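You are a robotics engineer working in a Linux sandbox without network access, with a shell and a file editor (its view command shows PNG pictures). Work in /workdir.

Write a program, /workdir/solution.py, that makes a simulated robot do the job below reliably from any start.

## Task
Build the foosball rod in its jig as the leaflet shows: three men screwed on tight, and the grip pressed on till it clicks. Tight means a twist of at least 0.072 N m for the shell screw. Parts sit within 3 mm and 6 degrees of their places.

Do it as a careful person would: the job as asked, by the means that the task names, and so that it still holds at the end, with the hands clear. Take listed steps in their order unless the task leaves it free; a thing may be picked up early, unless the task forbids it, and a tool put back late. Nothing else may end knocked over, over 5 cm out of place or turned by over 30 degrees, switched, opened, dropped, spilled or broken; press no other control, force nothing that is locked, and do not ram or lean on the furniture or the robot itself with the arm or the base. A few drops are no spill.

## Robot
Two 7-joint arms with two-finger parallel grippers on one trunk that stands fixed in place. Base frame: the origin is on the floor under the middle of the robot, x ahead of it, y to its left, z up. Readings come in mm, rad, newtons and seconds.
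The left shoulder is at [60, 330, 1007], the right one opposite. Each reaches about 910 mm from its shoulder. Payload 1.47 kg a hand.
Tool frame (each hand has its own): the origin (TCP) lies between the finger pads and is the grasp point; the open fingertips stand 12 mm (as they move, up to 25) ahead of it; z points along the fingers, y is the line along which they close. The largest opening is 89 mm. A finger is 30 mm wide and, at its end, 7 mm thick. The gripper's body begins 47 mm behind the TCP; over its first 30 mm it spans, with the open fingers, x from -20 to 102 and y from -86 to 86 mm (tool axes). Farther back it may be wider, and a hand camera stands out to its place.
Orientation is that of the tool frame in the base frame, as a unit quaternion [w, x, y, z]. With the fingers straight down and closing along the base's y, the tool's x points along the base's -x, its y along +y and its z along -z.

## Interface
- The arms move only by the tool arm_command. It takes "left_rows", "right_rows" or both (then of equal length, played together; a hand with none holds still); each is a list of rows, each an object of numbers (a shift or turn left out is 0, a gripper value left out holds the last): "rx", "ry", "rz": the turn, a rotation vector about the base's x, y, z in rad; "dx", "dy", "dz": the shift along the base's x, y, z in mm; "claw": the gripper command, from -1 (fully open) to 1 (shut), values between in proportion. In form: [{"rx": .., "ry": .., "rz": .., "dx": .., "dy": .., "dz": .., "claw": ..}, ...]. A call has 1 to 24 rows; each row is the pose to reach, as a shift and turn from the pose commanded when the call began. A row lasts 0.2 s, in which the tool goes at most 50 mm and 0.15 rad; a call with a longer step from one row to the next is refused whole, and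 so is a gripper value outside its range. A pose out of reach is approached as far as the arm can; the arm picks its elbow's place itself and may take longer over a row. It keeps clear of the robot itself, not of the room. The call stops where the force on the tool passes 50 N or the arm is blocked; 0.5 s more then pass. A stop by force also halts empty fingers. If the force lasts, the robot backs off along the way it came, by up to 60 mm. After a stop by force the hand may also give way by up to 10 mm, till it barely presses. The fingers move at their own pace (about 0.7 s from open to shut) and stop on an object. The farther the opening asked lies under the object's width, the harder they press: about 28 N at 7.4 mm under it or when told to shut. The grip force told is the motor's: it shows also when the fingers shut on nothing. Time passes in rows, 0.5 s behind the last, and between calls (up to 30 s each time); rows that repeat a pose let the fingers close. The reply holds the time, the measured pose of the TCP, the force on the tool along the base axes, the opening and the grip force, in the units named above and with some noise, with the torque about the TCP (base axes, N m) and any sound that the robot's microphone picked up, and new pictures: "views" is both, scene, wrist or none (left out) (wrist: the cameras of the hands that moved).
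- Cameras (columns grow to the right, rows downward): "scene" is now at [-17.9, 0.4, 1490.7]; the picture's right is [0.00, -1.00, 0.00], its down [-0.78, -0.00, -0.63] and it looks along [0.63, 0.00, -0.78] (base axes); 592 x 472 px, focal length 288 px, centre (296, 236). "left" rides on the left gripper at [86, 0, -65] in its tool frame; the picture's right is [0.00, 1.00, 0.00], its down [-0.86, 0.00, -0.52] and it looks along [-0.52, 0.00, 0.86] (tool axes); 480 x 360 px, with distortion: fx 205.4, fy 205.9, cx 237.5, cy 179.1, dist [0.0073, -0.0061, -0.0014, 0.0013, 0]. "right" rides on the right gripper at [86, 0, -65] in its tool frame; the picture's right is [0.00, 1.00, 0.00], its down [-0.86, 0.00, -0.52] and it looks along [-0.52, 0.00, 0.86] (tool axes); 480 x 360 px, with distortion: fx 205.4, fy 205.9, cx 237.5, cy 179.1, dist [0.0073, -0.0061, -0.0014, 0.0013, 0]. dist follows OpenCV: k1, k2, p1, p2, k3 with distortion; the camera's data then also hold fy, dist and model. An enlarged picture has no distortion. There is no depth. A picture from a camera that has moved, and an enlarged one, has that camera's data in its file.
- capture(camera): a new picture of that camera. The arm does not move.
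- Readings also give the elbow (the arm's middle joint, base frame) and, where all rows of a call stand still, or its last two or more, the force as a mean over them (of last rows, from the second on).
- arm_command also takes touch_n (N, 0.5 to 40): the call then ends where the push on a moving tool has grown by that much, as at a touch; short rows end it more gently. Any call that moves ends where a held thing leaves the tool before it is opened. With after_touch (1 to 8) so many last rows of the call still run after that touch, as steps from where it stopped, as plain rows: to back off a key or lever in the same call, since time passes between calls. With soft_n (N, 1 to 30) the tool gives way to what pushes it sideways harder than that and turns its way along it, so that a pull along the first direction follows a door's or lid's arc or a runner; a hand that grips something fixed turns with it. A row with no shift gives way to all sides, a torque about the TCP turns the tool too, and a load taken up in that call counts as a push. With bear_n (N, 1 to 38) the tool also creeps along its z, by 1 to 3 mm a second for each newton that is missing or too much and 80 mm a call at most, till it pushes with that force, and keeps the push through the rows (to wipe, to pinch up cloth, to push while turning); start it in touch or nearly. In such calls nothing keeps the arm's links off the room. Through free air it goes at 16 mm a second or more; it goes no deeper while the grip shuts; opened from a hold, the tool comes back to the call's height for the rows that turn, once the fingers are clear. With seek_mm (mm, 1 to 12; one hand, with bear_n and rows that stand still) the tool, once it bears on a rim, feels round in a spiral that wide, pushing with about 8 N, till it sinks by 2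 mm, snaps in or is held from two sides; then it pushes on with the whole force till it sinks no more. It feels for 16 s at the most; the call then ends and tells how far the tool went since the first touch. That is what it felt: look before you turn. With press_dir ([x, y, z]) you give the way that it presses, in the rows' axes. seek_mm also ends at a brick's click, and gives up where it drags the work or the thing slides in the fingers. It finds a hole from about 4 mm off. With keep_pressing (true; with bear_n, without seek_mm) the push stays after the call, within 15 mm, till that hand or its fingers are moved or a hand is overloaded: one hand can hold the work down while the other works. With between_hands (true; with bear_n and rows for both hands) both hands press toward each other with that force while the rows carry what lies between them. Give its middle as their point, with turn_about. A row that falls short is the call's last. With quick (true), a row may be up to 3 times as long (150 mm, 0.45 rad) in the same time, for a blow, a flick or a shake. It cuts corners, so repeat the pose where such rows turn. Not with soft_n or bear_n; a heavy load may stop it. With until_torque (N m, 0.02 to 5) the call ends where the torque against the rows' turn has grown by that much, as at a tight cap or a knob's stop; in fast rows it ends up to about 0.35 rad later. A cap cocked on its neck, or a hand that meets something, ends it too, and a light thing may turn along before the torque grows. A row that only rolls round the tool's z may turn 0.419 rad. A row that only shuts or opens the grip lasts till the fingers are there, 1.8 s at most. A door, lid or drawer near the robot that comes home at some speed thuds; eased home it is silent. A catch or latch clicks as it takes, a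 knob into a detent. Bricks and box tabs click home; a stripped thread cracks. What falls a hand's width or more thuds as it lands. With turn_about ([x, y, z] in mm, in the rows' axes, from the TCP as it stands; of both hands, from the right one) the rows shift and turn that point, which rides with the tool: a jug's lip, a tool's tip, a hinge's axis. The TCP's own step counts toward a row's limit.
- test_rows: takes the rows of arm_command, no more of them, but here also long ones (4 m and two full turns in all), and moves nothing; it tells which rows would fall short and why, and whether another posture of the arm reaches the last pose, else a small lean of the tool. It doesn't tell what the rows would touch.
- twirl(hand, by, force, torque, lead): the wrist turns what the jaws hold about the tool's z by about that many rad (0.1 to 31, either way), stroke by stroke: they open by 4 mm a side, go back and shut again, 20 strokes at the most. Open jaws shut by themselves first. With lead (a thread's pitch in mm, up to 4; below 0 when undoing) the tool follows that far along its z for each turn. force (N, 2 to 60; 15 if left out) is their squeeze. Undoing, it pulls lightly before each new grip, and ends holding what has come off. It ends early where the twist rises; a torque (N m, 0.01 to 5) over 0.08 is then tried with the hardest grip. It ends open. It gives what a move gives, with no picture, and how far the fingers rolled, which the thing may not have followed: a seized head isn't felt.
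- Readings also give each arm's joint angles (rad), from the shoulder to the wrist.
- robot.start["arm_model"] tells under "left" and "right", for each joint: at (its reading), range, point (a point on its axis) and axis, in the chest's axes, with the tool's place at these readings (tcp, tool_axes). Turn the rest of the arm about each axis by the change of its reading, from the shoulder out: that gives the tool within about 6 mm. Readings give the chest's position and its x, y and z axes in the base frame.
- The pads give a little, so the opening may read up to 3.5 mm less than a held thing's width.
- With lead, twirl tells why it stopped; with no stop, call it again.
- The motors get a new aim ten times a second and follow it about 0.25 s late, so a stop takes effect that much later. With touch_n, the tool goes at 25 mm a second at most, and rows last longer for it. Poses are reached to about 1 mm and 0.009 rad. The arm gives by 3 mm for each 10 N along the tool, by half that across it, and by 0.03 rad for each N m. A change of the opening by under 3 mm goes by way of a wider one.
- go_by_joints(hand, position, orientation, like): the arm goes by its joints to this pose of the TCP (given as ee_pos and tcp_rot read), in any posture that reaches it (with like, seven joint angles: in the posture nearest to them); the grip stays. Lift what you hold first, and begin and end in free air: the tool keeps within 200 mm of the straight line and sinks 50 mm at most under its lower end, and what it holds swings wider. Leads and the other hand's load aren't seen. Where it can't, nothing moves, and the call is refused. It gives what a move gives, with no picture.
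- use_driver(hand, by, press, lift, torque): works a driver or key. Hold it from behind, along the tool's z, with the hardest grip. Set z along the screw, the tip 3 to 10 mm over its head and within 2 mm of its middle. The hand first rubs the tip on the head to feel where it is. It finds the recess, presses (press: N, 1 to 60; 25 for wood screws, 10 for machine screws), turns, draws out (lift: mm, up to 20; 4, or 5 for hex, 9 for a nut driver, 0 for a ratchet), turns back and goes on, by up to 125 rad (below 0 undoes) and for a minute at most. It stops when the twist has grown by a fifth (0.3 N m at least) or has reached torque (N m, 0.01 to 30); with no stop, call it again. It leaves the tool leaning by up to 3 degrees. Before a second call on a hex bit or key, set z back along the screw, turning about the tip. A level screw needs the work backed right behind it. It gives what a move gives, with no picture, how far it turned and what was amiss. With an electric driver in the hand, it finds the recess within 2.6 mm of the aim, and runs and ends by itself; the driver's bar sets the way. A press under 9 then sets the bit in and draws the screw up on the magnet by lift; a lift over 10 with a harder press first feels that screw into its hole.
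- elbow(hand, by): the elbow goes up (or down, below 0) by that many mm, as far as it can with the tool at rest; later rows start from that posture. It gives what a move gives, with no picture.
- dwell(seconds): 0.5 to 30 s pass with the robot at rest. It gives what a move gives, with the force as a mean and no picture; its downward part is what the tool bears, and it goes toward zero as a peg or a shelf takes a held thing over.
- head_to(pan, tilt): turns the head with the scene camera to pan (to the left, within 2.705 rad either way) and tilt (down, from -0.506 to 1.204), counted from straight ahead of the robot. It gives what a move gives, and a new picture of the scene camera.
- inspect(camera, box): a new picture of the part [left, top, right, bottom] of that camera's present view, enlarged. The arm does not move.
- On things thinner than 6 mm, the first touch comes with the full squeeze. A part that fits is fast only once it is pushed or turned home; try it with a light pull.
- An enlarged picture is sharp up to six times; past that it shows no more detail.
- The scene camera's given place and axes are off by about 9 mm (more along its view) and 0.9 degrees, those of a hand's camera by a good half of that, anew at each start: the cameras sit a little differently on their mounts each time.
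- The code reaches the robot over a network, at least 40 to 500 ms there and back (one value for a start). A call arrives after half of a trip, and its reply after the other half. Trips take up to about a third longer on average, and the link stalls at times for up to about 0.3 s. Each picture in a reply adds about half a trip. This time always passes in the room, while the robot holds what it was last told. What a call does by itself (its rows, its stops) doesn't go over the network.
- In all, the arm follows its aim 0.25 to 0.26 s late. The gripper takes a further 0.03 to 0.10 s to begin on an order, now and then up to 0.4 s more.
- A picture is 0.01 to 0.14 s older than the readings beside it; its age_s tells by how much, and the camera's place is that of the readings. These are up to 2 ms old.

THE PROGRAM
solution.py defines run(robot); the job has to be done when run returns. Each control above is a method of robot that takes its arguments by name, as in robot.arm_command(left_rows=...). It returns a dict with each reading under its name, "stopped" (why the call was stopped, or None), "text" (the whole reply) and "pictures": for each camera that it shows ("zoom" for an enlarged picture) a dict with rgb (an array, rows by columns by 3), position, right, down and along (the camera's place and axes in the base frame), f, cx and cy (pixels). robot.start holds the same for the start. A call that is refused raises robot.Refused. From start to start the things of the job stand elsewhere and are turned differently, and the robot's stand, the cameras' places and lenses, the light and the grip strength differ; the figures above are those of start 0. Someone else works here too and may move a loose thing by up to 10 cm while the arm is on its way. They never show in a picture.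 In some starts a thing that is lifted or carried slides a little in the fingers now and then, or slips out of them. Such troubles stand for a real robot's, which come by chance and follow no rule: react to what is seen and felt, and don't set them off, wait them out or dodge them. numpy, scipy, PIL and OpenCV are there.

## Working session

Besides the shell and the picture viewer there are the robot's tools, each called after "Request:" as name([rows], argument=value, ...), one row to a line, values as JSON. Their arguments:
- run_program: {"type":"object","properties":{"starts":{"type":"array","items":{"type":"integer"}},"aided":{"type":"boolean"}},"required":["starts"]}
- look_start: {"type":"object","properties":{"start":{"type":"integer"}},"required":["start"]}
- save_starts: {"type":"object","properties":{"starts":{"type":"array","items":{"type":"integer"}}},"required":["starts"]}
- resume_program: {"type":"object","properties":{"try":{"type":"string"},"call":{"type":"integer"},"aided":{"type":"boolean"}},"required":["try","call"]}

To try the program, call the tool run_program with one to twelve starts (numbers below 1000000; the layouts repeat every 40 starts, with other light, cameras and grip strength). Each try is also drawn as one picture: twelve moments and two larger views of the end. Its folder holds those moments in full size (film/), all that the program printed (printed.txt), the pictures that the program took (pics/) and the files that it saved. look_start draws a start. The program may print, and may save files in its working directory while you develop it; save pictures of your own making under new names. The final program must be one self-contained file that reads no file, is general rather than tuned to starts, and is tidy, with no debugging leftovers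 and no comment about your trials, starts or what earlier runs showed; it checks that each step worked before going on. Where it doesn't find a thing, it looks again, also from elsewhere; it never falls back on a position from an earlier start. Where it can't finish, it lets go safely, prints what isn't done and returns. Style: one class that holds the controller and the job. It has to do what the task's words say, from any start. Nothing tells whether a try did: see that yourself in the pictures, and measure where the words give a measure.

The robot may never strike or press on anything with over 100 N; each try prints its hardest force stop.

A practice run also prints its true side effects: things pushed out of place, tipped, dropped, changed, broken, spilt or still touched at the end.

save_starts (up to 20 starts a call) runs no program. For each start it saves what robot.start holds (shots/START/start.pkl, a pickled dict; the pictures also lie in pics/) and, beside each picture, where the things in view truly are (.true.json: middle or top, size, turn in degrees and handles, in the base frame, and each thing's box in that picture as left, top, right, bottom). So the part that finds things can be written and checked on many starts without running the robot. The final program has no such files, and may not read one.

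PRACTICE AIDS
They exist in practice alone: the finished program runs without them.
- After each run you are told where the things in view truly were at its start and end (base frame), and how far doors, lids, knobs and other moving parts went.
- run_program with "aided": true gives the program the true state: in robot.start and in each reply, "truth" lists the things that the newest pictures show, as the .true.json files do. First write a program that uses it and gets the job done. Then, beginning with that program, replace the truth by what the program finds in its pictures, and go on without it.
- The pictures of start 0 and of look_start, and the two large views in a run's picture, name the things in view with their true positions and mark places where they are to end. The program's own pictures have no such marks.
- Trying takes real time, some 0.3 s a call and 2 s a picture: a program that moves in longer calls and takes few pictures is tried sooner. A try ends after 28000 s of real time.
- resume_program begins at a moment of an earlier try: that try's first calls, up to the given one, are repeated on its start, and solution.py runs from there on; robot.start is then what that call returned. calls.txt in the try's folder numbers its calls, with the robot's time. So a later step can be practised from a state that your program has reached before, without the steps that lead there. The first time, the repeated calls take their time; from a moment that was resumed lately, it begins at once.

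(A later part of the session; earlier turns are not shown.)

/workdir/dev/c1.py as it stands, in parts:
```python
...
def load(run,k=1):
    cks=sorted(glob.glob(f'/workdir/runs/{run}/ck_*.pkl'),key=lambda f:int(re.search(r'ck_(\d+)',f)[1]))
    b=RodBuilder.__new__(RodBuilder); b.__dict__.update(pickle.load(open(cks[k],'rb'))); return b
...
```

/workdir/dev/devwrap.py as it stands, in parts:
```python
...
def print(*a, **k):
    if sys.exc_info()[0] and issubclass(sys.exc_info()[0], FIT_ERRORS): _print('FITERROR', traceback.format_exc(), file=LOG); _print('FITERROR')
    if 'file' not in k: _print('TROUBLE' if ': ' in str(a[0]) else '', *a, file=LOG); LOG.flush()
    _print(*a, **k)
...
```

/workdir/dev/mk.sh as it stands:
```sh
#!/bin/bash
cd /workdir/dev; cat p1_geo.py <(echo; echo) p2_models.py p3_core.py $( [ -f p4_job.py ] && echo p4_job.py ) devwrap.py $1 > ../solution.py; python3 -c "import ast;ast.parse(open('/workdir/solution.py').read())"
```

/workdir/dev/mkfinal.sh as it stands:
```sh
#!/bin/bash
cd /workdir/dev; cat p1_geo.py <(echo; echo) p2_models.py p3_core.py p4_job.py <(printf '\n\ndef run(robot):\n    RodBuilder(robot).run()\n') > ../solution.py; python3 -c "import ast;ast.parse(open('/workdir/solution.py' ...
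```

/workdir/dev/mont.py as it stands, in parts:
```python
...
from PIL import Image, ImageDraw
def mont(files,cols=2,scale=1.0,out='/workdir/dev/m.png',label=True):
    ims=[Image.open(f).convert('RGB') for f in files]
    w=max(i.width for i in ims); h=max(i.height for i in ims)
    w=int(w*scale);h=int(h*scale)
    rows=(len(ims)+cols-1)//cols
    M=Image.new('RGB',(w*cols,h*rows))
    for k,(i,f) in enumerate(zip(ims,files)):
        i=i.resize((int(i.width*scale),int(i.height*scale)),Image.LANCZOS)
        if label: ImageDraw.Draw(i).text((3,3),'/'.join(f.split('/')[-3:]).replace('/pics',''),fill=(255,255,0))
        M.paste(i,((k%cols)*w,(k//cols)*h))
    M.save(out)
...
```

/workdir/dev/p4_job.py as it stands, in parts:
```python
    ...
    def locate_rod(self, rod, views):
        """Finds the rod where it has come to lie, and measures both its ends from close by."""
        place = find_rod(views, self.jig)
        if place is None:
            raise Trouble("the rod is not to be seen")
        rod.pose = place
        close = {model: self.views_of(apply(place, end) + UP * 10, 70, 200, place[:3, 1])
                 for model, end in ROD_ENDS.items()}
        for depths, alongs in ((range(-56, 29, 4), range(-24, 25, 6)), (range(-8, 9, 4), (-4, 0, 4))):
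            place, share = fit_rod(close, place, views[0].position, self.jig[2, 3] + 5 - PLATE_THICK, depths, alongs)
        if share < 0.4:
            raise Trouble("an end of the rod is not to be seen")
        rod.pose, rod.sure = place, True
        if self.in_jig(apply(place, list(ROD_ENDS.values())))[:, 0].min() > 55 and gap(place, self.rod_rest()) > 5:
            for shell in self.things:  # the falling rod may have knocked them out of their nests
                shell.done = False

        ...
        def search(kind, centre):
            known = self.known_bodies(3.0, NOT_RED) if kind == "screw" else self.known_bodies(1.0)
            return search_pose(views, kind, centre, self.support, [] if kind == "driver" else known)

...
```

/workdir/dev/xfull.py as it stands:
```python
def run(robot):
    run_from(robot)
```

```bash
cd /workdir; grep -v "^   #" runs/054_start147/log.txt | cut -c1-170 | head -40
```

```text
CHECKPOINT 721 == the grip (real 1082 s)
FIT grip 0.90 moved [1.08 2.16 0.12] [-1 -1 12] in jig [ 191.6 -254.8   -2.4]
BORE 0.26 [-0.12  0.99  0.  ] 0.48
FIT grip 0.89 moved [-1.09 -0.14  0.29] [-1 -2 -1] in jig [ 191.9 -255.9   -2.1]
BORE 0.02 [ 0.12 -0.99 -0.  ] 0.38
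MOUTH toward [-0.12  0.99  0.  ]
DRAG grip [ 192. -256.   -2.]
TROUBLE the grip: the grip could not be gripped where it lay
SEARCH grip at [ 174. -239.    0.] score 1.99 share 1.0 found [ 176.6 -248.7   -1.5] x [ 0.12 -0.99 -0.02] zz 0.99 1s
SEARCH grip at [ 177. -249.   -1.] score 1.99 share 1.0 found [ 176.8 -248.6   -1.5] x [-0.12  0.99  0.02] zz 0.99 1s
SURVEY [('driver', -165, -165, 1.0), ('grip', 177, -249, 1.0)] 7529
FIT grip 0.91 moved [1.26 1.   0.17] [ 0  1 10] in jig [ 175.5 -247.5   -1.5]
BORE 0.44 [-0.13  0.99  0.01] 0.48
FIT grip 0.90 moved [-1.67 -0.52 -0.17] [0 1 1] in jig [ 176.3 -249.1   -1.6]
BORE 0.0 [ 0.13 -0.99 -0.01] 0.37
MOUTH toward [-0.13  0.99  0.01]
PICK grip right 6.1 at [ 176. -249.   -2.] to [  70. -330.   -2.]
FIT grip 0.44 moved [0.23 0.37 0.03] [  1   1 -12] in jig [ 175.9 -248.9   -1.6]
TROUBLE the grip: the grip is not where it was
SEARCH grip at [ 174. -240.    0.] score 1.99 share 1.0 found [ 176.5 -248.7   -1.6] x [ 0.12 -0.99 -0.02] zz 0.99 1s
SEARCH grip at [ 176. -249.   -2.] score 1.99 share 1.0 found [ 176.7 -248.7   -1.5] x [-0.12  0.99  0.02] zz 0.99 1s
SURVEY [('driver', -165, -165, 1.0), ('grip', 177, -249, 1.0)] 7529
FIT grip 0.92 moved [1.29 0.89 0.11] [ 0  0 11] in jig [ 175.6 -247.5   -1.6]
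BORE 0.48 [-0.13  0.99  0.02] 0.49
FIT grip 0.84 moved [-1.87 -0.07 -0.25] [1 1 0] in jig [ 175.9 -249.4   -1.9]
BORE -0.0 [ 0.13 -0.99 -0.02] 0.36
MOUTH toward [-0.13  0.99  0.02]
PICK grip right 7.2 at [ 176. -249.   -2.] to [  70. -330.   -2.]
FIT grip 0.73 moved [ 1.08 -0.87  0.07] [ 0  1 -6] in jig [ 176.6 -248.2   -1.7]
PICK grip right 1.1 at [  70. -330.   -2.] to [   0. -514.   12.]
FIT grip 0.88 moved [-1.33 -4.96  0.23] [ 1  0 18] in jig [  75.  -331.3   -2.3]
FIT grip 0.89 moved [-0.01  0.26  0.49] [ 1  6 -6] in jig [  -0.5 -512.9   12.1]
SLID short -1.67 [   0.88 -491.93   12.29]
CHECKPOINT 820 == clearing the hands (real 1176 s)
 The rod is built.
```

```bash
cd /workdir; dev/mkfinal.sh; awk 'length>120' solution.py | wc -l; wc -l solution.py; grep -n "^class \|^def run\|^import\|^from" solution.py; grep -n -i "open(\|pickle\|truth\|debug\|todo\|start [0-9]" solution.py; grep -n "#" solution.py | grep -v "# -----" | cut -c1-150; head -14 solution.py; cp solution.py dev/bak/final_a.py
```

```text
0
2401 solution.py
5:from functools import lru_cache, partial
6:from itertools import chain, islice, product
7:from types import SimpleNamespace as Record
9:import cv2
10:import numpy as np
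11:from numpy.lib.stride_tricks import sliding_window_view
12:from scipy.optimize import least_squares
13:from scipy.spatial import ConvexHull, cKDTree
14:from scipy.spatial.transform import Rotation
1142:class Trouble(Exception):
1146:class Slipped(Trouble):
1150:class OutOfReach(Trouble):
1154:class RodBuilder:
2400:def run(robot):
411:# The jig's frame: the origin is on the plate under the rod's axis, at the
412:# middle nest; x points from the men's feet to their heads, y to the rod's stop.
414:USUAL_HEIGHT = 760.0  # of the plate above the floor; only a first guess for the search
423:NEST_CORNER = np.array([23.0, 16.0, -SHELL_THICK])  # the corner of a back shell that enters its nest first
425:PECKS = [np.vstack([(0, 0), ring(*circle)])  # where to feel for an opening, round after round
432:TWIST = 0.13  # N m; well over the 0.072 that counts as tight
433:WIND_UP = 1.2  # N m for each rad that the hand gives while the screw stands still
435:FIXTURES = [  # x range, y range, top
436:    ((-94, 61), (-250, 250), 0.0),  # the plate
437:    ((-25, 25), (250, 470), 0.0),  # its arm
438:    ((-25, 25), (451, 470), 30.0),  # the stop
439:    ((111, 131), (-282, 282), -14.5),  # the rod's rest
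442:    ((-164, -134), (78, 202), -5.0),  # the screw holder
525:              for girth in (1.0, 0.86)],  # against a bright ground only the thread's core shows
527:               for girth in (1.0, 0.93)],  # the handle is not quite round
535:IN_HAND = {  # the model that shows how a thing sits in the fingers, how freely and how far it may have moved
540:SEARCH = {  # the maps that show a thing, each with the thing's points on it; the search's step, pitches and rolls
625:DRAG_LEANS = ((0, 0), (0, 10), (0.3, 14), (0.5, 14), (0.6, 14), (0.7, 14))  # pitch, and the offset on the fingertip
710:    # The label's near edge is not used: the plate's bright rim runs beside it.
1040:    pitches = [(pitch, 0) for pitch in np.linspace(-0.6, 0.6, 9)]  # each with the grasp's offset across the pads
1045:        if square:  # leaning farther, the camera would see the shank hidden by the head
1049:        if square:  # with the fingers' lower corner, so that the hand can stand it up
1139:FIT_ERRORS = (ValueError, IndexError, cv2.error)  # what a fit raises on a picture that shows too little
1508:            for shell in self.things:  # the falling rod may have knocked them out of their nests
1997:        nearest = 340 if hand == "left" else 310  # the left hand's camera has to see the bumper
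"""Builds the foosball rod: back shells, rod, front shells, screws, grip.

Lengths are in mm, angles in rad. A pose is a 4 x 4 matrix in the base frame.
"""
from functools import lru_cache, partial
from itertools import chain, islice, product
from types import SimpleNamespace as Record

import cv2
import numpy as np
from numpy.lib.stride_tricks import sliding_window_view
from scipy.optimize import least_squares
from scipy.spatial import ConvexHull, cKDTree
from scipy.spatial.transform import Rotation
```

Request:
run_program(starts=[30,31,32,33,34,35,36,37,38,39])

```text
start 30: the program ran to its end; ended at 1522 s after 781 calls; force stops 0; side effects: none; picture: runs/055_start30/film.png
truly, at the start (base frame, mm): foosball man back shell middle [497.0, 606.0, 749.0], turned -72.0 degrees; foosball man front shell middle [466.0, -478.0, 746.0], turned -53.0 degrees; foosball man back shell middle [483.0, 412.0, 749.0], turned -81.0 degrees; foosball man front shell middle [532.0, -273.0, 746.0], turned -11.0 degrees; foosball man back shell middle [477.0, 522.0, 749.0], turned -88.0 degrees; foosball man front shell middle [636.0, -458.0, 746.0], turned 159.0 degrees; spare foosball rod middle [714.0, 70.0, 760.0], turned 180.0 degrees; shell screw middle [409.0, 340.0, 753.0], turned 55.0 degrees; shell screw middle [466.0, 304.0, 753.0], turned -154.0 degrees; shell screw middle [419.0, 209.0, 753.0], turned -131.0 degrees; rod grip middle [643.0, -286.0, 756.0], turned -26.0 degrees; cross screwdriver middle [444.0, -42.0, 755.0], turned 87.0 degrees
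truly, at the end (base frame, mm): foosball man back shell middle [575.0, 70.0, 767.0], turned -90.0 degrees; foosball man front shell middle [575.0, -120.0, 777.0], turned -90.0 degrees; foosball man back shell middle [575.0, 260.0, 767.0], turned -90.0 degrees; foosball man front shell middle [575.0, 71.0, 777.0], turned -91.0 degrees; foosball man back shell middle [575.0, -120.0, 767.0], turned -90.0 degrees; foosball man front shell middle [575.0, 260.0, 777.0], turned -90.0 degrees; spare foosball rod middle [593.0, 70.0, 771.0], turned -180.0 degrees; shell screw middle [574.0, 260.0, 775.0], turned 11.0 degrees; shell screw middle [574.0, -120.0, 775.0], turned 125.0 degrees; shell screw middle [574.0, 70.0, 775.0], turned 166.0 degrees; rod grip middle [593.0, -375.0, 771.0], turned 179.0 degrees
the left front shell: the front shell slipped out of the left hand
The rod is built.

start 31: the program ran to its end; ended at 1576 s after 745 calls; force stops 0; side effects: none; picture: runs/055_start31/film.png
truly, at the start (base frame, mm): foosball man back shell middle [565.0, 410.0, 749.0], turned 124.0 degrees; foosball man front shell middle [563.0, -420.0, 747.0], turned -95.0 degrees; foosball man back shell middle [585.0, 233.0, 749.0], turned 81.0 degrees; foosball man front shell middle [700.0, -553.0, 746.0], turned -177.0 degrees; foosball man back shell middle [579.0, 302.0, 749.0], turned -85.0 degrees; foosball man front shell middle [580.0, -540.0, 746.0], turned -86.0 degrees; spare foosball rod middle [814.0, -130.0, 760.0], turned 180.0 degrees; shell screw middle [501.0, -294.0, 753.0], turned -8.0 degrees; shell screw middle [613.0, 149.0, 753.0], turned -125.0 degrees; shell screw middle [508.0, -172.0, 753.0], turned -53.0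 degrees; rod grip middle [757.0, -509.0, 756.0], turned -27.0 degrees; cross screwdriver middle [559.0, -231.0, 755.0], turned 89.0 degrees
truly, at the end (base frame, mm): foosball man back shell middle [675.0, -320.0, 767.0], turned -90.0 degrees; foosball man front shell middle [675.0, -321.0, 777.0], turned -90.0 degrees; foosball man back shell middle [675.0, -131.0, 767.0], turned -90.0 degrees; foosball man front shell middle [675.0, 60.0, 777.0], turned -90.0 degrees; foosball man back shell middle [675.0, 60.0, 767.0], turned -91.0 degrees; foosball man front shell middle [675.0, -130.0, 777.0], turned -90.0 degrees; spare foosball rod middle [693.0, -130.0, 771.0], turned 180.0 degrees; shell screw middle [674.0, -320.0, 775.0], turned -55.0 degrees; shell screw middle [674.0, 60.0, 775.0], turned 177.0 degrees; shell screw middle [674.0, -131.0, 775.0], turned 101.0 degrees; rod grip middle [693.0, -575.0, 771.0], turned 180.0 degrees
The rod is built.

start 32: the program ran to its end; ended at 1787 s after 942 calls; force stops 0; side effects: none; picture: runs/055_start32/film.png
truly, at the start (base frame, mm): foosball man back shell middle [533.0, 223.0, 749.0], turned -97.0 degrees; foosball man front shell middle [543.0, -383.0, 746.0], turned -99.0 degrees; foosball man back shell middle [643.0, 461.0, 749.0], turned 63.0 degrees; foosball man front shell middle [648.0, -419.0, 746.0], turned -2.0 degrees; foosball man back shell middle [524.0, 330.0, 749.0], turned -32.0 degrees; foosball man front shell middle [530.0, -583.0, 746.0], turned -146.0 degrees; spare foosball rod middle [764.0, -80.0, 760.0], turned -180.0 degrees; shell screw middle [814.0, 126.0, 753.0], turned -77.0 degrees; shell screw middle [477.0, 79.0, 753.0], turned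 -144.0 degrees; shell screw middle [485.0, -326.0, 753.0], turned -118.0 degrees; rod grip middle [719.0, -437.0, 756.0], turned -19.0 degrees; cross screwdriver middle [489.0, -127.0, 755.0], turned 91.0 degrees
truly, at the end (base frame, mm): foosball man back shell middle [625.0, 110.0, 767.0], turned -90.0 degrees; foosball man front shell middle [625.0, -80.0, 777.0], turned -90.0 degrees; foosball man back shell middle [625.0, -270.0, 767.0], turned -90.0 degrees; foosball man front shell middle [625.0, -270.0, 777.0], turned -89.0 degrees; foosball man back shell middle [625.0, -80.0, 767.0], turned -90.0 degrees; foosball man front shell middle [626.0, 110.0, 777.0], turned -90.0 degrees; spare foosball rod middle [643.0, -80.0, 771.0], turned 180.0 degrees; shell screw middle [624.0, -270.0, 775.0], turned 16.0 degrees; shell screw middle [624.0, -80.0, 775.0], turned 144.0 degrees; rod grip middle [642.0, -525.0, 771.0], turned 170.0 degrees
the right back shell: the back shell slipped out of the right hand
starting the middle screw: the screw is not where it was
starting the middle screw: the screw does not go into its hole
The rod is built.

start 33: the program ran to its end; ended at 1767 s after 745 calls; force stops 0; side effects: none; picture: runs/055_start33/film.png
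truly, at the start (base frame, mm): foosball man back shell middle [466.0, 306.0, 749.0], turned -87.0 degrees; foosball man front shell middle [504.0, -279.0, 746.0], turned -83.0 degrees; foosball man back shell middle [484.0, 383.0, 749.0], turned -108.0 degrees; foosball man front shell middle [483.0, -343.0, 746.0], turned -81.0 degrees; foosball man back shell middle [495.0, 549.0, 749.0], turned 41.0 degrees; foosball man front shell middle [467.0, -434.0, 746.0], turned 51.0 degrees; spare foosball rod middle [714.0, 20.0, 760.0], turned -180.0 degrees; shell screw middle [427.0, -3.0, 753.0], turned -111.0 degrees; shell screw middle [423.0, 51.0, 753.0], turned 1.0 degrees; shell screw middle [432.0, 248.0, 753.0], turned -158.0 degrees; rod grip middle [614.0, -401.0, 756.0], turned -19.0 degrees; cross screwdriver middle [458.0, -127.0, 755.0], turned 87.0 degrees
truly, at the end (base frame, mm): foosball man back shell middle [575.0, 210.0, 767.0], turned -91.0 degrees; foosball man front shell middle [575.0, -171.0, 777.0], turned -89.0 degrees; foosball man back shell middle [575.0, 20.0, 767.0], turned -90.0 degrees; foosball man front shell middle [575.0, 21.0, 777.0], turned -90.0 degrees; foosball man back shell middle [575.0, -170.0, 767.0], turned -90.0 degrees; foosball man front shell middle [575.0, 210.0, 777.0], turned -90.0 degrees; spare foosball rod middle [593.0, 20.0, 771.0], turned 180.0 degrees; shell screw middle [574.0, 210.0, 775.0], turned -110.0 degrees; shell screw middle [574.0, -170.0, 775.0], turned 118.0 degrees; shell screw middle [574.0, 20.0, 775.0], turned 148.0 degrees; rod grip middle [593.0, -425.0, 771.0], turned 179.0 degrees
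the right front shell: the front shell is not where it was
The rod is built.

start 34: the program ran to its end; ended at 1687 s after 707 calls; force stops 0; side effects: none; picture: runs/055_start34/film.png
truly, at the start (base frame, mm): foosball man back shell middle [440.0, 153.0, 749.0], turned -86.0 degrees; foosball man front shell middle [490.0, -422.0, 747.0], turned -86.0 degrees; foosball man back shell middle [427.0, 223.0, 749.0], turned -100.0 degrees; foosball man front shell middle [449.0, -515.0, 746.0], turned 71.0 degrees; foosball man back shell middle [467.0, 327.0, 749.0], turned 7.0 degrees; foosball man front shell middle [541.0, -673.0, 746.0], turned -88.0 degrees; spare foosball rod middle [664.0, -130.0, 760.0], turned -180.0 degrees; shell screw middle [356.0, 14.0, 753.0], turned -30.0 degrees; shell screw middle [340.0, -209.0, 753.0], turned -131.0 degrees; shell screw middle [618.0, -118.0, 753.0], turned -5.0 degrees; rod grip middle [603.0, -499.0, 756.0], turned -39.0 degrees; cross screwdriver middle [398.0, -268.0, 755.0], turned 95.0 degrees; leaflet middle [828.0, -161.0, 873.0], turned -86.0 degrees
truly, at the end (base frame, mm): foosball man back shell middle [526.0, -320.0, 767.0], turned -90.0 degrees; foosball man front shell middle [526.0, -320.0, 777.0], turned -90.0 degrees; foosball man back shell middle [525.0, 60.0, 767.0], turned -90.0 degrees; foosball man front shell middle [525.0, 59.0, 777.0], turned -89.0 degrees; foosball man back shell middle [525.0, -130.0, 767.0], turned -90.0 degrees; foosball man front shell middle [525.0, -130.0, 777.0], turned -91.0 degrees; spare foosball rod middle [542.0, -130.0, 771.0], turned -180.0 degrees; shell screw middle [524.0, -320.0, 775.0], turned -130.0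 degrees; shell screw middle [524.0, -130.0, 775.0], turned -20.0 degrees; rod grip middle [543.0, -575.0, 771.0], turned 177.0 degrees; cross screwdriver middle [397.0, -271.0, 755.0], turned 93.0 degrees
The rod is built.

start 35: the program ran to its end; ended at 1429 s after 659 calls; force stops 0; side effects: none; picture: runs/055_start35/film.png
truly, at the start (base frame, mm): foosball man back shell middle [432.0, 260.0, 749.0], turned -93.0 degrees; foosball man front shell middle [483.0, -568.0, 746.0], turned -104.0 degrees; foosball man back shell middle [432.0, 333.0, 749.0], turned -109.0 degrees; foosball man front shell middle [473.0, -364.0, 746.0], turned -128.0 degrees; foosball man back shell middle [437.0, 484.0, 749.0], turned 74.0 degrees; foosball man front shell middle [486.0, -473.0, 746.0], turned -112.0 degrees; spare foosball rod middle [664.0, -30.0, 760.0], turned 180.0 degrees; shell screw middle [344.0, 109.0, 753.0], turned -113.0 degrees; shell screw middle [371.0, 27.0, 753.0], turned -174.0 degrees; rod grip middle [614.0, -435.0, 756.0], turned -20.0 degrees; cross screwdriver middle [375.0, -121.0, 755.0], turned 88.0 degrees
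truly, at the end (base frame, mm): foosball man back shell middle [525.0, -30.0, 767.0], turned -90.0 degrees; foosball man front shell middle [526.0, -221.0, 777.0], turned -90.0 degrees; foosball man back shell middle [525.0, 160.0, 767.0], turned -90.0 degrees; foosball man front shell middle [525.0, 161.0, 777.0], turned -91.0 degrees; foosball man back shell middle [526.0, -220.0, 767.0], turned -90.0 degrees; foosball man front shell middle [525.0, -29.0, 777.0], turned -90.0 degrees; spare foosball rod middle [543.0, -30.0, 771.0], turned -180.0 degrees; shell screw middle [524.0, -30.0, 775.0], turned 170.0 degrees; shell screw middle [524.0, 160.0, 775.0], turned 142.0 degrees; rod grip middle [544.0, -475.0, 771.0], turned 178.0 degrees
The rod is built.

start 36: the program ran to its end; ended at 1909 s after 811 calls; force stops 1, the hardest at 50 N; side effects: none; picture: runs/055_start36/film.png
truly, at the start (base frame, mm): foosball man back shell middle [582.0, 207.0, 749.0], turned -70.0 degrees; foosball man front shell middle [628.0, -370.0, 746.0], turned -105.0 degrees; foosball man back shell middle [568.0, 354.0, 749.0], turned -81.0 degrees; foosball man front shell middle [574.0, -437.0, 746.0], turned -87.0 degrees; foosball man back shell middle [675.0, 447.0, 749.0], turned 84.0 degrees; foosball man front shell middle [654.0, -532.0, 746.0], turned -124.0 degrees; spare foosball rod middle [814.0, -80.0, 760.0], turned 180.0 degrees; shell screw middle [556.0, 300.0, 753.0], turned -129.0 degrees; shell screw middle [581.0, 93.0, 753.0], turned -140.0 degrees; shell screw middle [496.0, -160.0, 753.0], turned 79.0 degrees; rod grip middle [872.0, -451.0, 756.0], turned -18.0 degrees; cross screwdriver middle [542.0, -191.0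, 755.0], turned 87.0 degrees
truly, at the end (base frame, mm): foosball man back shell middle [675.0, -270.0, 767.0], turned -90.0 degrees; foosball man front shell middle [675.0, -269.0, 777.0], turned -90.0 degrees; foosball man back shell middle [675.0, 110.0, 767.0], turned -90.0 degrees; foosball man front shell middle [675.0, -80.0, 777.0], turned -90.0 degrees; foosball man back shell middle [675.0, -80.0, 767.0], turned -90.0 degrees; foosball man front shell middle [675.0, 110.0, 777.0], turned -90.0 degrees; spare foosball rod middle [693.0, -80.0, 771.0], turned 180.0 degrees; shell screw middle [674.0, 110.0, 775.0], turned 150.0 degrees; shell screw middle [673.0, -270.0, 775.0], turned 157.0 degrees; shell screw middle [674.0, -80.0, 775.0], turned 39.0 degrees; rod grip middle [692.0, -525.0, 771.0], turned 180.0 degrees
the grip: the grip could not be gripped where it lay
the grip: the grip could not be gripped where it lay
The rod is built.

start 37: the program ran to its end; ended at 1960 s after 989 calls; force stops 0; side effects: none; picture: runs/055_start37/film.png
truly, at the start (base frame, mm): foosball man back shell middle [413.0, 91.0, 749.0], turned 2.0 degrees; foosball man front shell middle [472.0, -450.0, 746.0], turned 71.0 degrees; foosball man back shell middle [477.0, 223.0, 749.0], turned -67.0 degrees; foosball man front shell middle [441.0, -603.0, 746.0], turned 43.0 degrees; foosball man back shell middle [540.0, 403.0, 749.0], turned -138.0 degrees; foosball man front shell middle [630.0, -628.0, 746.0], turned 104.0 degrees; spare foosball rod middle [714.0, -130.0, 760.0], turned 180.0 degrees; shell screw middle [408.0, -83.0, 753.0], turned -58.0 degrees; shell screw middle [651.0, 132.0, 753.0], turned -177.0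 degrees; rod grip middle [588.0, -505.0, 756.0], turned -19.0 degrees; cross screwdriver middle [452.0, -244.0, 755.0], turned 95.0 degrees
truly, at the end (base frame, mm): foosball man back shell middle [575.0, -131.0, 767.0], turned -90.0 degrees; foosball man front shell middle [575.0, -131.0, 777.0], turned -90.0 degrees; foosball man back shell middle [575.0, 59.0, 767.0], turned -90.0 degrees; foosball man front shell middle [575.0, 59.0, 777.0], turned -90.0 degrees; foosball man back shell middle [576.0, -320.0, 767.0], turned -90.0 degrees; foosball man front shell middle [576.0, -319.0, 777.0], turned -90.0 degrees; spare foosball rod middle [593.0, -130.0, 771.0], turned -180.0 degrees; shell screw middle [574.0, -131.0, 775.0], turned -105.0 degrees; shell screw middle [574.0, 59.0, 775.0], turned 30.0 degrees; rod grip middle [593.0, -575.0, 771.0], turned 3.0 degrees
the right front shell: the front shell is not where it was
the left front shell: the front shell slipped out of the right hand
the screw slipped out of the right hand
starting the right screw: no screw stands in the hole
starting the right screw: the screw does not go into its hole
The rod is built.

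start 38: the program ran to its end; ended at 1721 s after 706 calls; force stops 0; side effects: none; picture: runs/055_start38/film.png
truly, at the start (base frame, mm): foosball man back shell middle [480.0, 351.0, 749.0], turned 110.0 degrees; foosball man front shell middle [531.0, -238.0, 746.0], turned 103.0 degrees; foosball man back shell middle [473.0, 431.0, 749.0], turned -102.0 degrees; foosball man front shell middle [393.0, -121.0, 746.0], turned 0.0 degrees; foosball man back shell middle [481.0, 494.0, 749.0], turned -87.0 degrees; foosball man front shell middle [478.0, -392.0, 746.0], turned -86.0 degrees; spare foosball rod middle [714.0, 70.0, 760.0], turned 180.0 degrees; shell screw middle [499.0, 604.0, 753.0], turned -120.0 degrees; shell screw middle [677.0, 221.0, 753.0], turned 173.0 degrees; shell screw middle [414.0, 24.0, 753.0], turned -83.0 degrees; rod grip middle [769.0, -218.0, 756.0], turned -19.0 degrees; cross screwdriver middle [462.0, -12.0, 755.0], turned 91.0 degrees
truly, at the end (base frame, mm): foosball man back shell middle [575.0, -120.0, 767.0], turned -90.0 degrees; foosball man front shell middle [575.0, 259.0, 777.0], turned -90.0 degrees; foosball man back shell middle [575.0, 70.0, 767.0], turned -90.0 degrees; foosball man front shell middle [575.0, 70.0, 777.0], turned -91.0 degrees; foosball man back shell middle [575.0, 260.0, 767.0], turned -90.0 degrees; foosball man front shell middle [575.0, -119.0, 777.0], turned -90.0 degrees; spare foosball rod middle [593.0, 70.0, 771.0], turned 180.0 degrees; shell screw middle [574.0, 70.0, 775.0], turned 145.0 degrees; shell screw middle [574.0, 260.0, 775.0], turned -112.0 degrees; rod grip middle [593.0, -375.0, 771.0], turned 180.0 degrees
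the right back shell: the back shell is not where it was
The rod is built.

start 39: the program ran to its end; ended at 1518 s after 705 calls; force stops 0; side effects: none; picture: runs/055_start39/film.png
truly, at the start (base frame, mm): foosball man back shell middle [461.0, 298.0, 749.0], turned 113.0 degrees; foosball man front shell middle [769.0, -269.0, 746.0], turned 3.0 degrees; foosball man back shell middle [467.0, 396.0, 749.0], turned -92.0 degrees; foosball man front shell middle [579.0, -479.0, 746.0], turned 94.0 degrees; foosball man back shell middle [481.0, 517.0, 749.0], turned 50.0 degrees; foosball man front shell middle [451.0, -348.0, 746.0], turned -32.0 degrees; spare foosball rod middle [714.0, 20.0, 760.0], turned -180.0 degrees; shell screw middle [398.0, 436.0, 753.0], turned -179.0 degrees; shell screw middle [463.0, 38.0, 753.0], turned -6.0 degrees; shell screw middle [670.0, -161.0, 753.0], turned -92.0 degrees; rod grip middle [643.0, -356.0, 756.0], turned -47.0 degrees; cross screwdriver middle [459.0, -97.0, 755.0], turned 92.0 degrees
truly, at the end (base frame, mm): foosball man back shell middle [575.0, -170.0, 767.0], turned -90.0 degrees; foosball man front shell middle [576.0, 211.0, 777.0], turned -91.0 degrees; foosball man back shell middle [575.0, 210.0, 767.0], turned -90.0 degrees; foosball man front shell middle [575.0, 21.0, 777.0], turned -91.0 degrees; foosball man back shell middle [575.0, 20.0, 767.0], turned -91.0 degrees; foosball man front shell middle [575.0, -169.0, 777.0], turned -91.0 degrees; spare foosball rod middle [593.0, 20.0, 771.0], turned 180.0 degrees; shell screw middle [574.0, 20.0, 775.0], turned 93.0 degrees; shell screw middle [574.0, 210.0, 775.0], turned -22.0 degrees; shell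 screw middle [574.0, -170.0, 775.0], turned -108.0 degrees; rod grip middle [592.0, -425.0, 771.0], turned 168.0 degrees
The rod is built.
```

```bash
cd /workdir; ls runs/055_start36 runs/055_start36/film; ls runs/055_start36/pics | tail -4; head -c 1500 runs/055_start36/calls.txt; echo; grep -n -i "50 N\|passed\|force" runs/055_start36/calls.txt | grep -v "twirl\|changed by" | cut -c1-300 | head
```

```text
runs/055_start36:
calls.txt
film
film.png
pics
printed.txt
solution.py

runs/055_start36/film:
00_0s.png
01_49s.png
02_102s.png
03_145s.png
04_238s.png
05_363s.png
06_557s.png
07_833s.png
08_1041s.png
09_1266s.png
10_1608s.png
11_1909s.png
851_zoom.json
851_zoom.png
862_zoom.json
862_zoom.png
1 4.7 s go_by_joints
2 9.4 s go_by_joints
3 10.8 s head_to
4 11.6 s inspect
5 12.3 s inspect
6 13.0 s inspect
7 17.7 s go_by_joints
8 19.0 s arm_command
9 20.4 s dwell
10 20.7 s inspect
11 22.4 s inspect
12 26.3 s go_by_joints
13 27.7 s arm_command
14 29.0 s dwell
15 29.4 s inspect
16 30.6 s inspect
17 32.4 s arm_command
18 34.6 s go_by_joints
19 35.9 s arm_command
20 37.2 s dwell
21 37.6 s inspect
22 38.5 s inspect
23 41.7 s go_by_joints
24 42.9 s arm_command
25 44.3 s dwell
26 44.6 s inspect
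27 47.4 s arm_command
28 48.7 s dwell
29 49.1 s inspect
30 49.8 s inspect
31 53.0 s go_by_joints
32 57.5 s go_by_joints
33 58.8 s arm_command
34 60.1 s dwell
35 60.4 s inspect
36 62.1 s inspect
37 65.5 s go_by_joints
38 66.9 s arm_command
39 68.2 s dwell
40 68.6 s inspect
41 69.8 s inspect
42 71.7 s arm_command
43 75.1 s go_by_joints
44 76.3 s arm_command
45 77.6 s dwell
46 78.0 s inspect
47 78.8 s inspect
48 81.7 s go_by_joints
49 83.0 s arm_command
50 84.4 s dwell
51 84.7 s inspect
52 85.6 s inspect
53 87.2 s arm_command
54 90.0 s go_by_joints
55 90.4 s inspect
56 90.9 s inspect
57 91.4 s inspect
58 96.2 s go_by_joints
59 97.5 s arm_command
60 97.8 s inspect
61 100.4 s arm_command
62 100.7 s inspect
63 102.0 s arm_command
64 104.4 s go_by_joints
65 107.9 s go_by_joints
66 109.8 s arm_command
67 110.2 s inspect
68 114.2 s arm_command
69 116.8 s go_by_joints
70 119.2 s arm_command
71 119.5 s inspect
72 120.9 s arm_command
73 122.2 s arm_command
74 123.8 s arm_command
75 125.0 s arm_comm
```

```bash
cd /workdir; awk 'NF>4' runs/055_start36/calls.txt | cut -c1-160 | awk '{k=$0; sub(/^[0-9]+ [0-9.]+ s /,"",k); c[k]++; if(c[k]<=1) print}' | head -20; sed -n 715,811p runs/055_start36/calls.txt | awk '{printf "%s:%s:%s ", $1,$2,substr($4,1,5)} END {print ""}'; ls runs/055_start36/pics | grep png | tail -32 | tr '\n' ' '; python3 - <<'E'
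import cv2, numpy as np, glob
ims=[]
for s in (32,34,35,37,38):
    im=cv2.imread(sorted(glob.glob(f'/workdir/runs/055_start{s}/film/*.png'))[-1]); print(im.shape)
E
```

```text
715:1751.5:arm_c 716:1753.7:arm_c 717:1755.0:arm_c 718:1756.8:arm_c 719:1757.2:inspe 720:1758.8:arm_c 721:1761.1:go_by 722:1762.7:arm_c 723:1763.1:inspe 724:1765.5:arm_c 725:1768.8:go_by 726:1770.6:arm_c 727:1771.9:arm_c 728:1775.5:arm_c 729:1777.8:arm_c 730:1779.7:arm_c 731:1781.1:arm_c 732:1783.7:go_by 733:1784.0:inspe 734:1784.6:inspe 735:1785.1:inspe 736:1789.4:go_by 737:1790.7:arm_c 738:1791.2:inspe 739:1792.6:arm_c 740:1792.9:inspe 741:1794.3:arm_c 742:1794.6:inspe 743:1799.7:go_by 744:1801.2:arm_c 745:1801.6:inspe 746:1803.8:arm_c 747:1807.1:go_by 748:1808.9:arm_c 749:1810.2:arm_c 750:1813.7:arm_c 751:1815.9:arm_c 752:1817.8:arm_c 753:1819.0:arm_c 754:1821.7:go_by 755:1822.0:inspe 756:1822.5:inspe 757:1823.0:inspe 758:1827.4:go_by 759:1828.6:arm_c 760:1829.0:inspe 761:1830.4:arm_c 762:1830.7:inspe 763:1832.1:arm_c 764:1832.5:inspe 765:1836.8:go_by 766:1838.2:arm_c 767:1838.5:inspe 768:1842.6:arm_c 769:1844.9:go_by 770:1846.7:arm_c 771:1847.1:inspe 772:1848.5:arm_c 773:1849.7:arm_c 774:1851.4:arm_c 775:1852.6:arm_c 776:1853.9:arm_c 777:1855.1:arm_c 778:1856.3:arm_c 779:1857.9:arm_c 780:1859.5:arm_c 781:1861.5:arm_c 782:1863.7:arm_c 783:1865.6:arm_c 784:1866.9:arm_c 785:1868.7:arm_c 786:1870.2:arm_c 787:1870.5:inspe 788:1872.0:arm_c 789:1873.7:arm_c 790:1874.9:arm_c 791:1876.1:arm_c 792:1877.8:arm_c 793:1879.2:arm_c 794:1881.0:arm_c 795:1883.8:arm_c 796:1885.6:arm_c 797:1885.9:inspe 798:1887.2:arm_c 799:1888.5:arm_c 800:1889.8:arm_c 801:1891.0:arm_c 802:1894.2:arm_c 803:1897.5:arm_c 804:1898.9:arm_c 805:1900.4:arm_c 806:1901.5:arm_c 807:1903.1:arm_c 808:1905.0:arm_c 809:1906.2:arm_c 810:1908.7:go_by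 
628_zoom.png 630_zoom.png 658_zoom.png 672_zoom.png 681_zoom.png 682_zoom.png 694_zoom.png 699_zoom.png 729_zoom.png 740_zoom.png 741_zoom.png 743_zoom.png 773_zoom.png 782_zoom.png 786_zoom.png 797_zoom.png 798_zoom.png 799_zoom.png 802_zoom.png 804_zoom.png 806_zoom.png 809_zoom.png 819_zoom.png 820_zoom.png 821_zoom.png 824_zoom.png 826_zoom.png 828_zoom.png 831_zoom.png 835_zoom.png 851_zoom.png 862_zoom.png (400, 640, 3)
(400, 640, 3)
(400, 640, 3)
(400, 640, 3)
(400, 640, 3)
```

View /workdir/runs/055_start36/film.png

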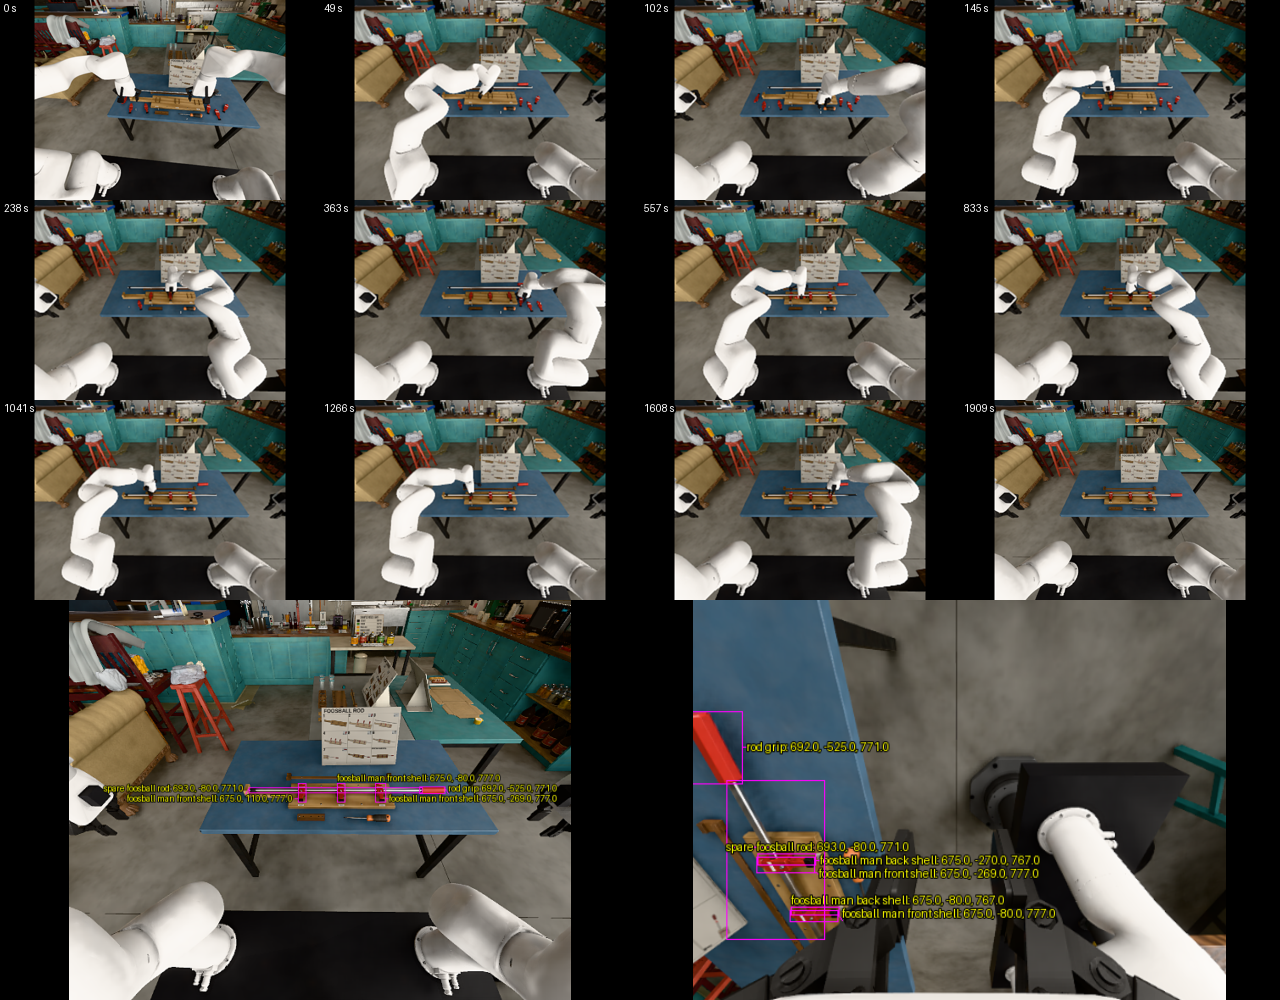

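```bash
cd /workdir; cat > dev/v1.py <<'E'
import cv2, json, glob, re, numpy as np
heads={32:[(624,110),(624,-80),(624,-270)],34:[(524,60),(524,-130),(524,-320)],35:[(524,160),(524,-30),(524,-220)],37:[(574,59),(574,-131),(574,-320)],38:[(574,260),(574,70),(574,-120)]}
rows=[]
for s,hs in heads.items():
    files=sorted(glob.glob(f'runs/055_start{s}/pics/*_zoom.json'),key=lambda f:int(re.search(r'(\d+)_zoom',f)[1]))
    row=[]
    for x,y in hs:
        got=[]
        for f in files[::-1]:
            c=json.load(open(f)); d=np.array([x,y,783.])-c['position']; z=d@c['along']
            if z<=0 or z>330: continue
            u,v=c['cx']+c['f']*(d@c['right'])/z, c['cy']+c['f']*(d@c['down'])/z
            im=cv2.imread(f.replace('.json','.png')); r=int(22*c['f']/z)
            if 15<u<im.shape[1]-15 and 15<v<im.shape[0]-15:
                p=cv2.resize(cv2.getRectSubPix(im,(2*r,2*r),(float(u),float(v))),(190,190),interpolation=cv2.INTER_CUBIC)
                cv2.putText(p,f"{s} y{y} #{re.search(r'([0-9]+)_zoom',f)[1]}",(2,14),0,0.45,(255,255,255),1); got.append(p)
            if len(got)==2: break
        row+=got[::-1]+[np.zeros((190,190,3),np.uint8)]*(2-len(got))
    rows.append(np.hstack(row))
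cv2.imwrite('dev/m.png',np.vstack(rows))
E
python3 dev/v1.py; for s in 32 34 35 37 38; do echo $s $(ls runs/055_start$s/pics | grep -c png) last $(ls runs/055_start$s/pics | sort -n | tail -1) twirls: $(grep twirl runs/055_start$s/calls.txt | cut -d' ' -f1 | tr '\n' ' '); done
```

```text
32 125 last 991_zoom.png twirls: 550 557 563 686 693 701 822 828 835 844
34 112 last 760_zoom.png twirls: 375 383 390 477 484 490 500 598 609 616 626
35 98 last 703_zoom.png twirls: 290 296 302 437 443 449 549 555 562 571
37 133 last 1042_zoom.png twirls: 384 391 398 483 489 496 506 860 867 874 882 893 904
38 102 last 756_zoom.png twirls: 342 348 354 449 456 463 472 480 488 595 601 608
```

View /workdir/dev/m.png

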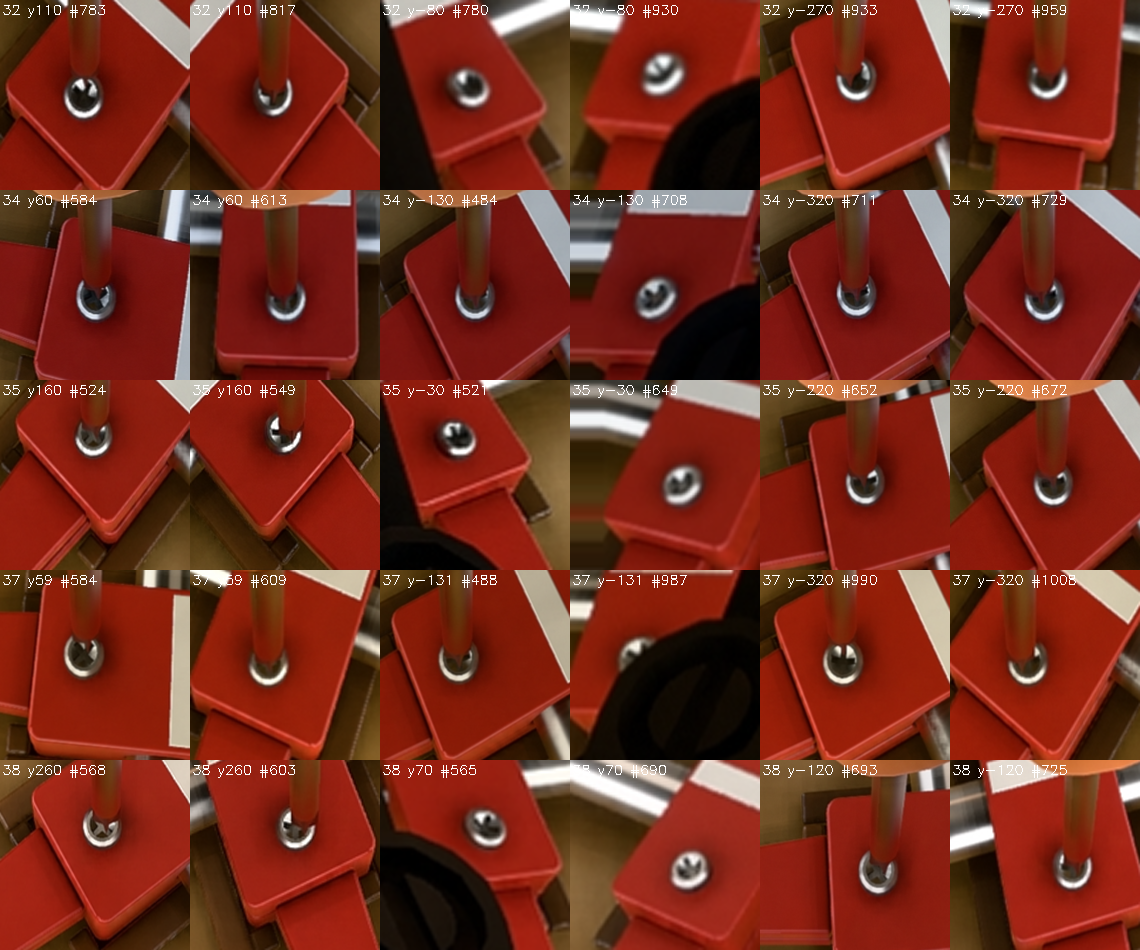

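```bash
cd /workdir; cmp solution.py dev/bak/final_a.py && dev/mk.sh xfull.py
```

```text
(no output)
```

Request:
run_program(starts=[36,196,236], aided=true)

```text
start 36: the program ran to its end; ended at 1728 s after 781 calls; force stops 0; side effects: none; picture: runs/056_start36/film.png
truly, at the start (base frame, mm): foosball man back shell middle [582.0, 207.0, 749.0], turned -70.0 degrees; foosball man front shell middle [628.0, -370.0, 746.0], turned -105.0 degrees; foosball man back shell middle [568.0, 354.0, 749.0], turned -81.0 degrees; foosball man front shell middle [574.0, -437.0, 746.0], turned -87.0 degrees; foosball man back shell middle [675.0, 447.0, 749.0], turned 84.0 degrees; foosball man front shell middle [654.0, -532.0, 746.0], turned -124.0 degrees; spare foosball rod middle [814.0, -80.0, 760.0], turned 180.0 degrees; shell screw middle [556.0, 300.0, 753.0], turned -129.0 degrees; shell screw middle [581.0, 93.0, 753.0], turned -140.0 degrees; shell screw middle [496.0, -160.0, 753.0], turned 79.0 degrees; rod grip middle [872.0, -451.0, 756.0], turned -18.0 degrees; cross screwdriver middle [542.0, -191.0, 755.0], turned 87.0 degrees
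truly, at the end (base frame, mm): foosball man back shell middle [675.0, -270.0, 767.0], turned -90.0 degrees; foosball man front shell middle [675.0, -270.0, 777.0], turned -89.0 degrees; foosball man back shell middle [675.0, 110.0, 767.0], turned -91.0 degrees; foosball man front shell middle [675.0, -80.0, 777.0], turned -91.0 degrees; foosball man back shell middle [675.0, -81.0, 767.0], turned -90.0 degrees; foosball man front shell middle [675.0, 111.0, 777.0], turned -92.0 degrees; spare foosball rod middle [692.0, -80.0, 771.0], turned 180.0 degrees; shell screw middle [674.0, 110.0, 775.0], turned 164.0 degrees; shell screw middle [673.0, -270.0, 775.0], turned 169.0 degrees; shell screw middle [674.0, -81.0, 775.0], turned 58.0 degrees; rod grip middle [692.0, -525.0, 771.0], turned 180.0 degrees
the grip: the grip could not be gripped where it lay
The rod is built.

start 196: the program ran to its end; ended at 1611 s after 857 calls; force stops 0; side effects: none; picture: runs/056_start196/film.png
truly, at the start (base frame, mm): foosball man back shell middle [582.0, 207.0, 749.0], turned -70.0 degrees; foosball man front shell middle [628.0, -370.0, 746.0], turned -105.0 degrees; foosball man back shell middle [568.0, 354.0, 749.0], turned -81.0 degrees; foosball man front shell middle [574.0, -437.0, 746.0], turned -87.0 degrees; foosball man back shell middle [675.0, 447.0, 749.0], turned 84.0 degrees; foosball man front shell middle [654.0, -532.0, 746.0], turned -124.0 degrees; spare foosball rod middle [814.0, -80.0, 760.0], turned 180.0 degrees; shell screw middle [556.0, 300.0, 753.0], turned -129.0 degrees; shell screw middle [581.0, 93.0, 753.0], turned -140.0 degrees; shell screw middle [496.0, -160.0, 753.0], turned 79.0 degrees;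 rod grip middle [872.0, -451.0, 756.0], turned -18.0 degrees; cross screwdriver middle [542.0, -191.0, 755.0], turned 87.0 degrees
truly, at the end (base frame, mm): foosball man back shell middle [675.0, -271.0, 767.0], turned -90.0 degrees; foosball man front shell middle [675.0, -271.0, 777.0], turned -90.0 degrees; foosball man back shell middle [675.0, 110.0, 767.0], turned -90.0 degrees; foosball man front shell middle [675.0, -80.0, 777.0], turned -90.0 degrees; foosball man back shell middle [675.0, -81.0, 767.0], turned -90.0 degrees; foosball man front shell middle [675.0, 110.0, 777.0], turned -90.0 degrees; spare foosball rod middle [692.0, -80.0, 771.0], turned -180.0 degrees; shell screw middle [674.0, 110.0, 775.0], turned 151.0 degrees; shell screw middle [674.0, -271.0, 775.0], turned -3.0 degrees; shell screw middle [674.0, -81.0, 775.0], turned 54.0 degrees; rod grip middle [693.0, -525.0, 771.0], turned 0.0 degrees
the middle back shell: the fingers did not get the back shell
the grip: the grip could not be gripped where it lay
the grip: the grip could not be gripped where it lay
The rod is built.

start 236: the program ran to its end; ended at 1667 s after 753 calls; force stops 0; side effects: none; picture: runs/056_start236/film.png
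truly, at the start (base frame, mm): foosball man back shell middle [582.0, 207.0, 749.0], turned -70.0 degrees; foosball man front shell middle [628.0, -370.0, 746.0], turned -105.0 degrees; foosball man back shell middle [568.0, 354.0, 749.0], turned -81.0 degrees; foosball man front shell middle [574.0, -437.0, 746.0], turned -87.0 degrees; foosball man back shell middle [675.0, 447.0, 749.0], turned 84.0 degrees; foosball man front shell middle [654.0, -532.0, 746.0], turned -124.0 degrees; spare foosball rod middle [814.0, -80.0, 760.0], turned 180.0 degrees; shell screw middle [556.0, 300.0, 753.0], turned -129.0 degrees; shell screw middle [581.0, 93.0, 753.0], turned -140.0 degrees; shell screw middle [496.0, -160.0, 753.0], turned 79.0 degrees; rod grip middle [872.0, -451.0, 756.0], turned -18.0 degrees; cross screwdriver middle [542.0, -191.0, 755.0], turned 87.0 degrees
truly, at the end (base frame, mm): foosball man back shell middle [675.0, -270.0, 767.0], turned -90.0 degrees; foosball man front shell middle [675.0, -79.0, 777.0], turned -91.0 degrees; foosball man back shell middle [675.0, 110.0, 767.0], turned -90.0 degrees; foosball man front shell middle [675.0, 111.0, 777.0], turned -91.0 degrees; foosball man back shell middle [675.0, -80.0, 767.0], turned -90.0 degrees; foosball man front shell middle [675.0, -269.0, 777.0], turned -90.0 degrees; spare foosball rod middle [692.0, -80.0, 771.0], turned 180.0 degrees; shell screw middle [674.0, 110.0, 775.0], turned -34.0 degrees; shell screw middle [673.0, -270.0, 775.0], turned 178.0 degrees; shell screw middle [674.0, -80.0, 775.0], turned 52.0 degrees; rod grip middle [692.0, -525.0, 771.0], turned 0.0 degrees
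the rod: the fingers did not get the front shell
the grip: the grip could not be gripped where it lay
the grip: the grip could not be gripped where it lay
The rod is built.
```

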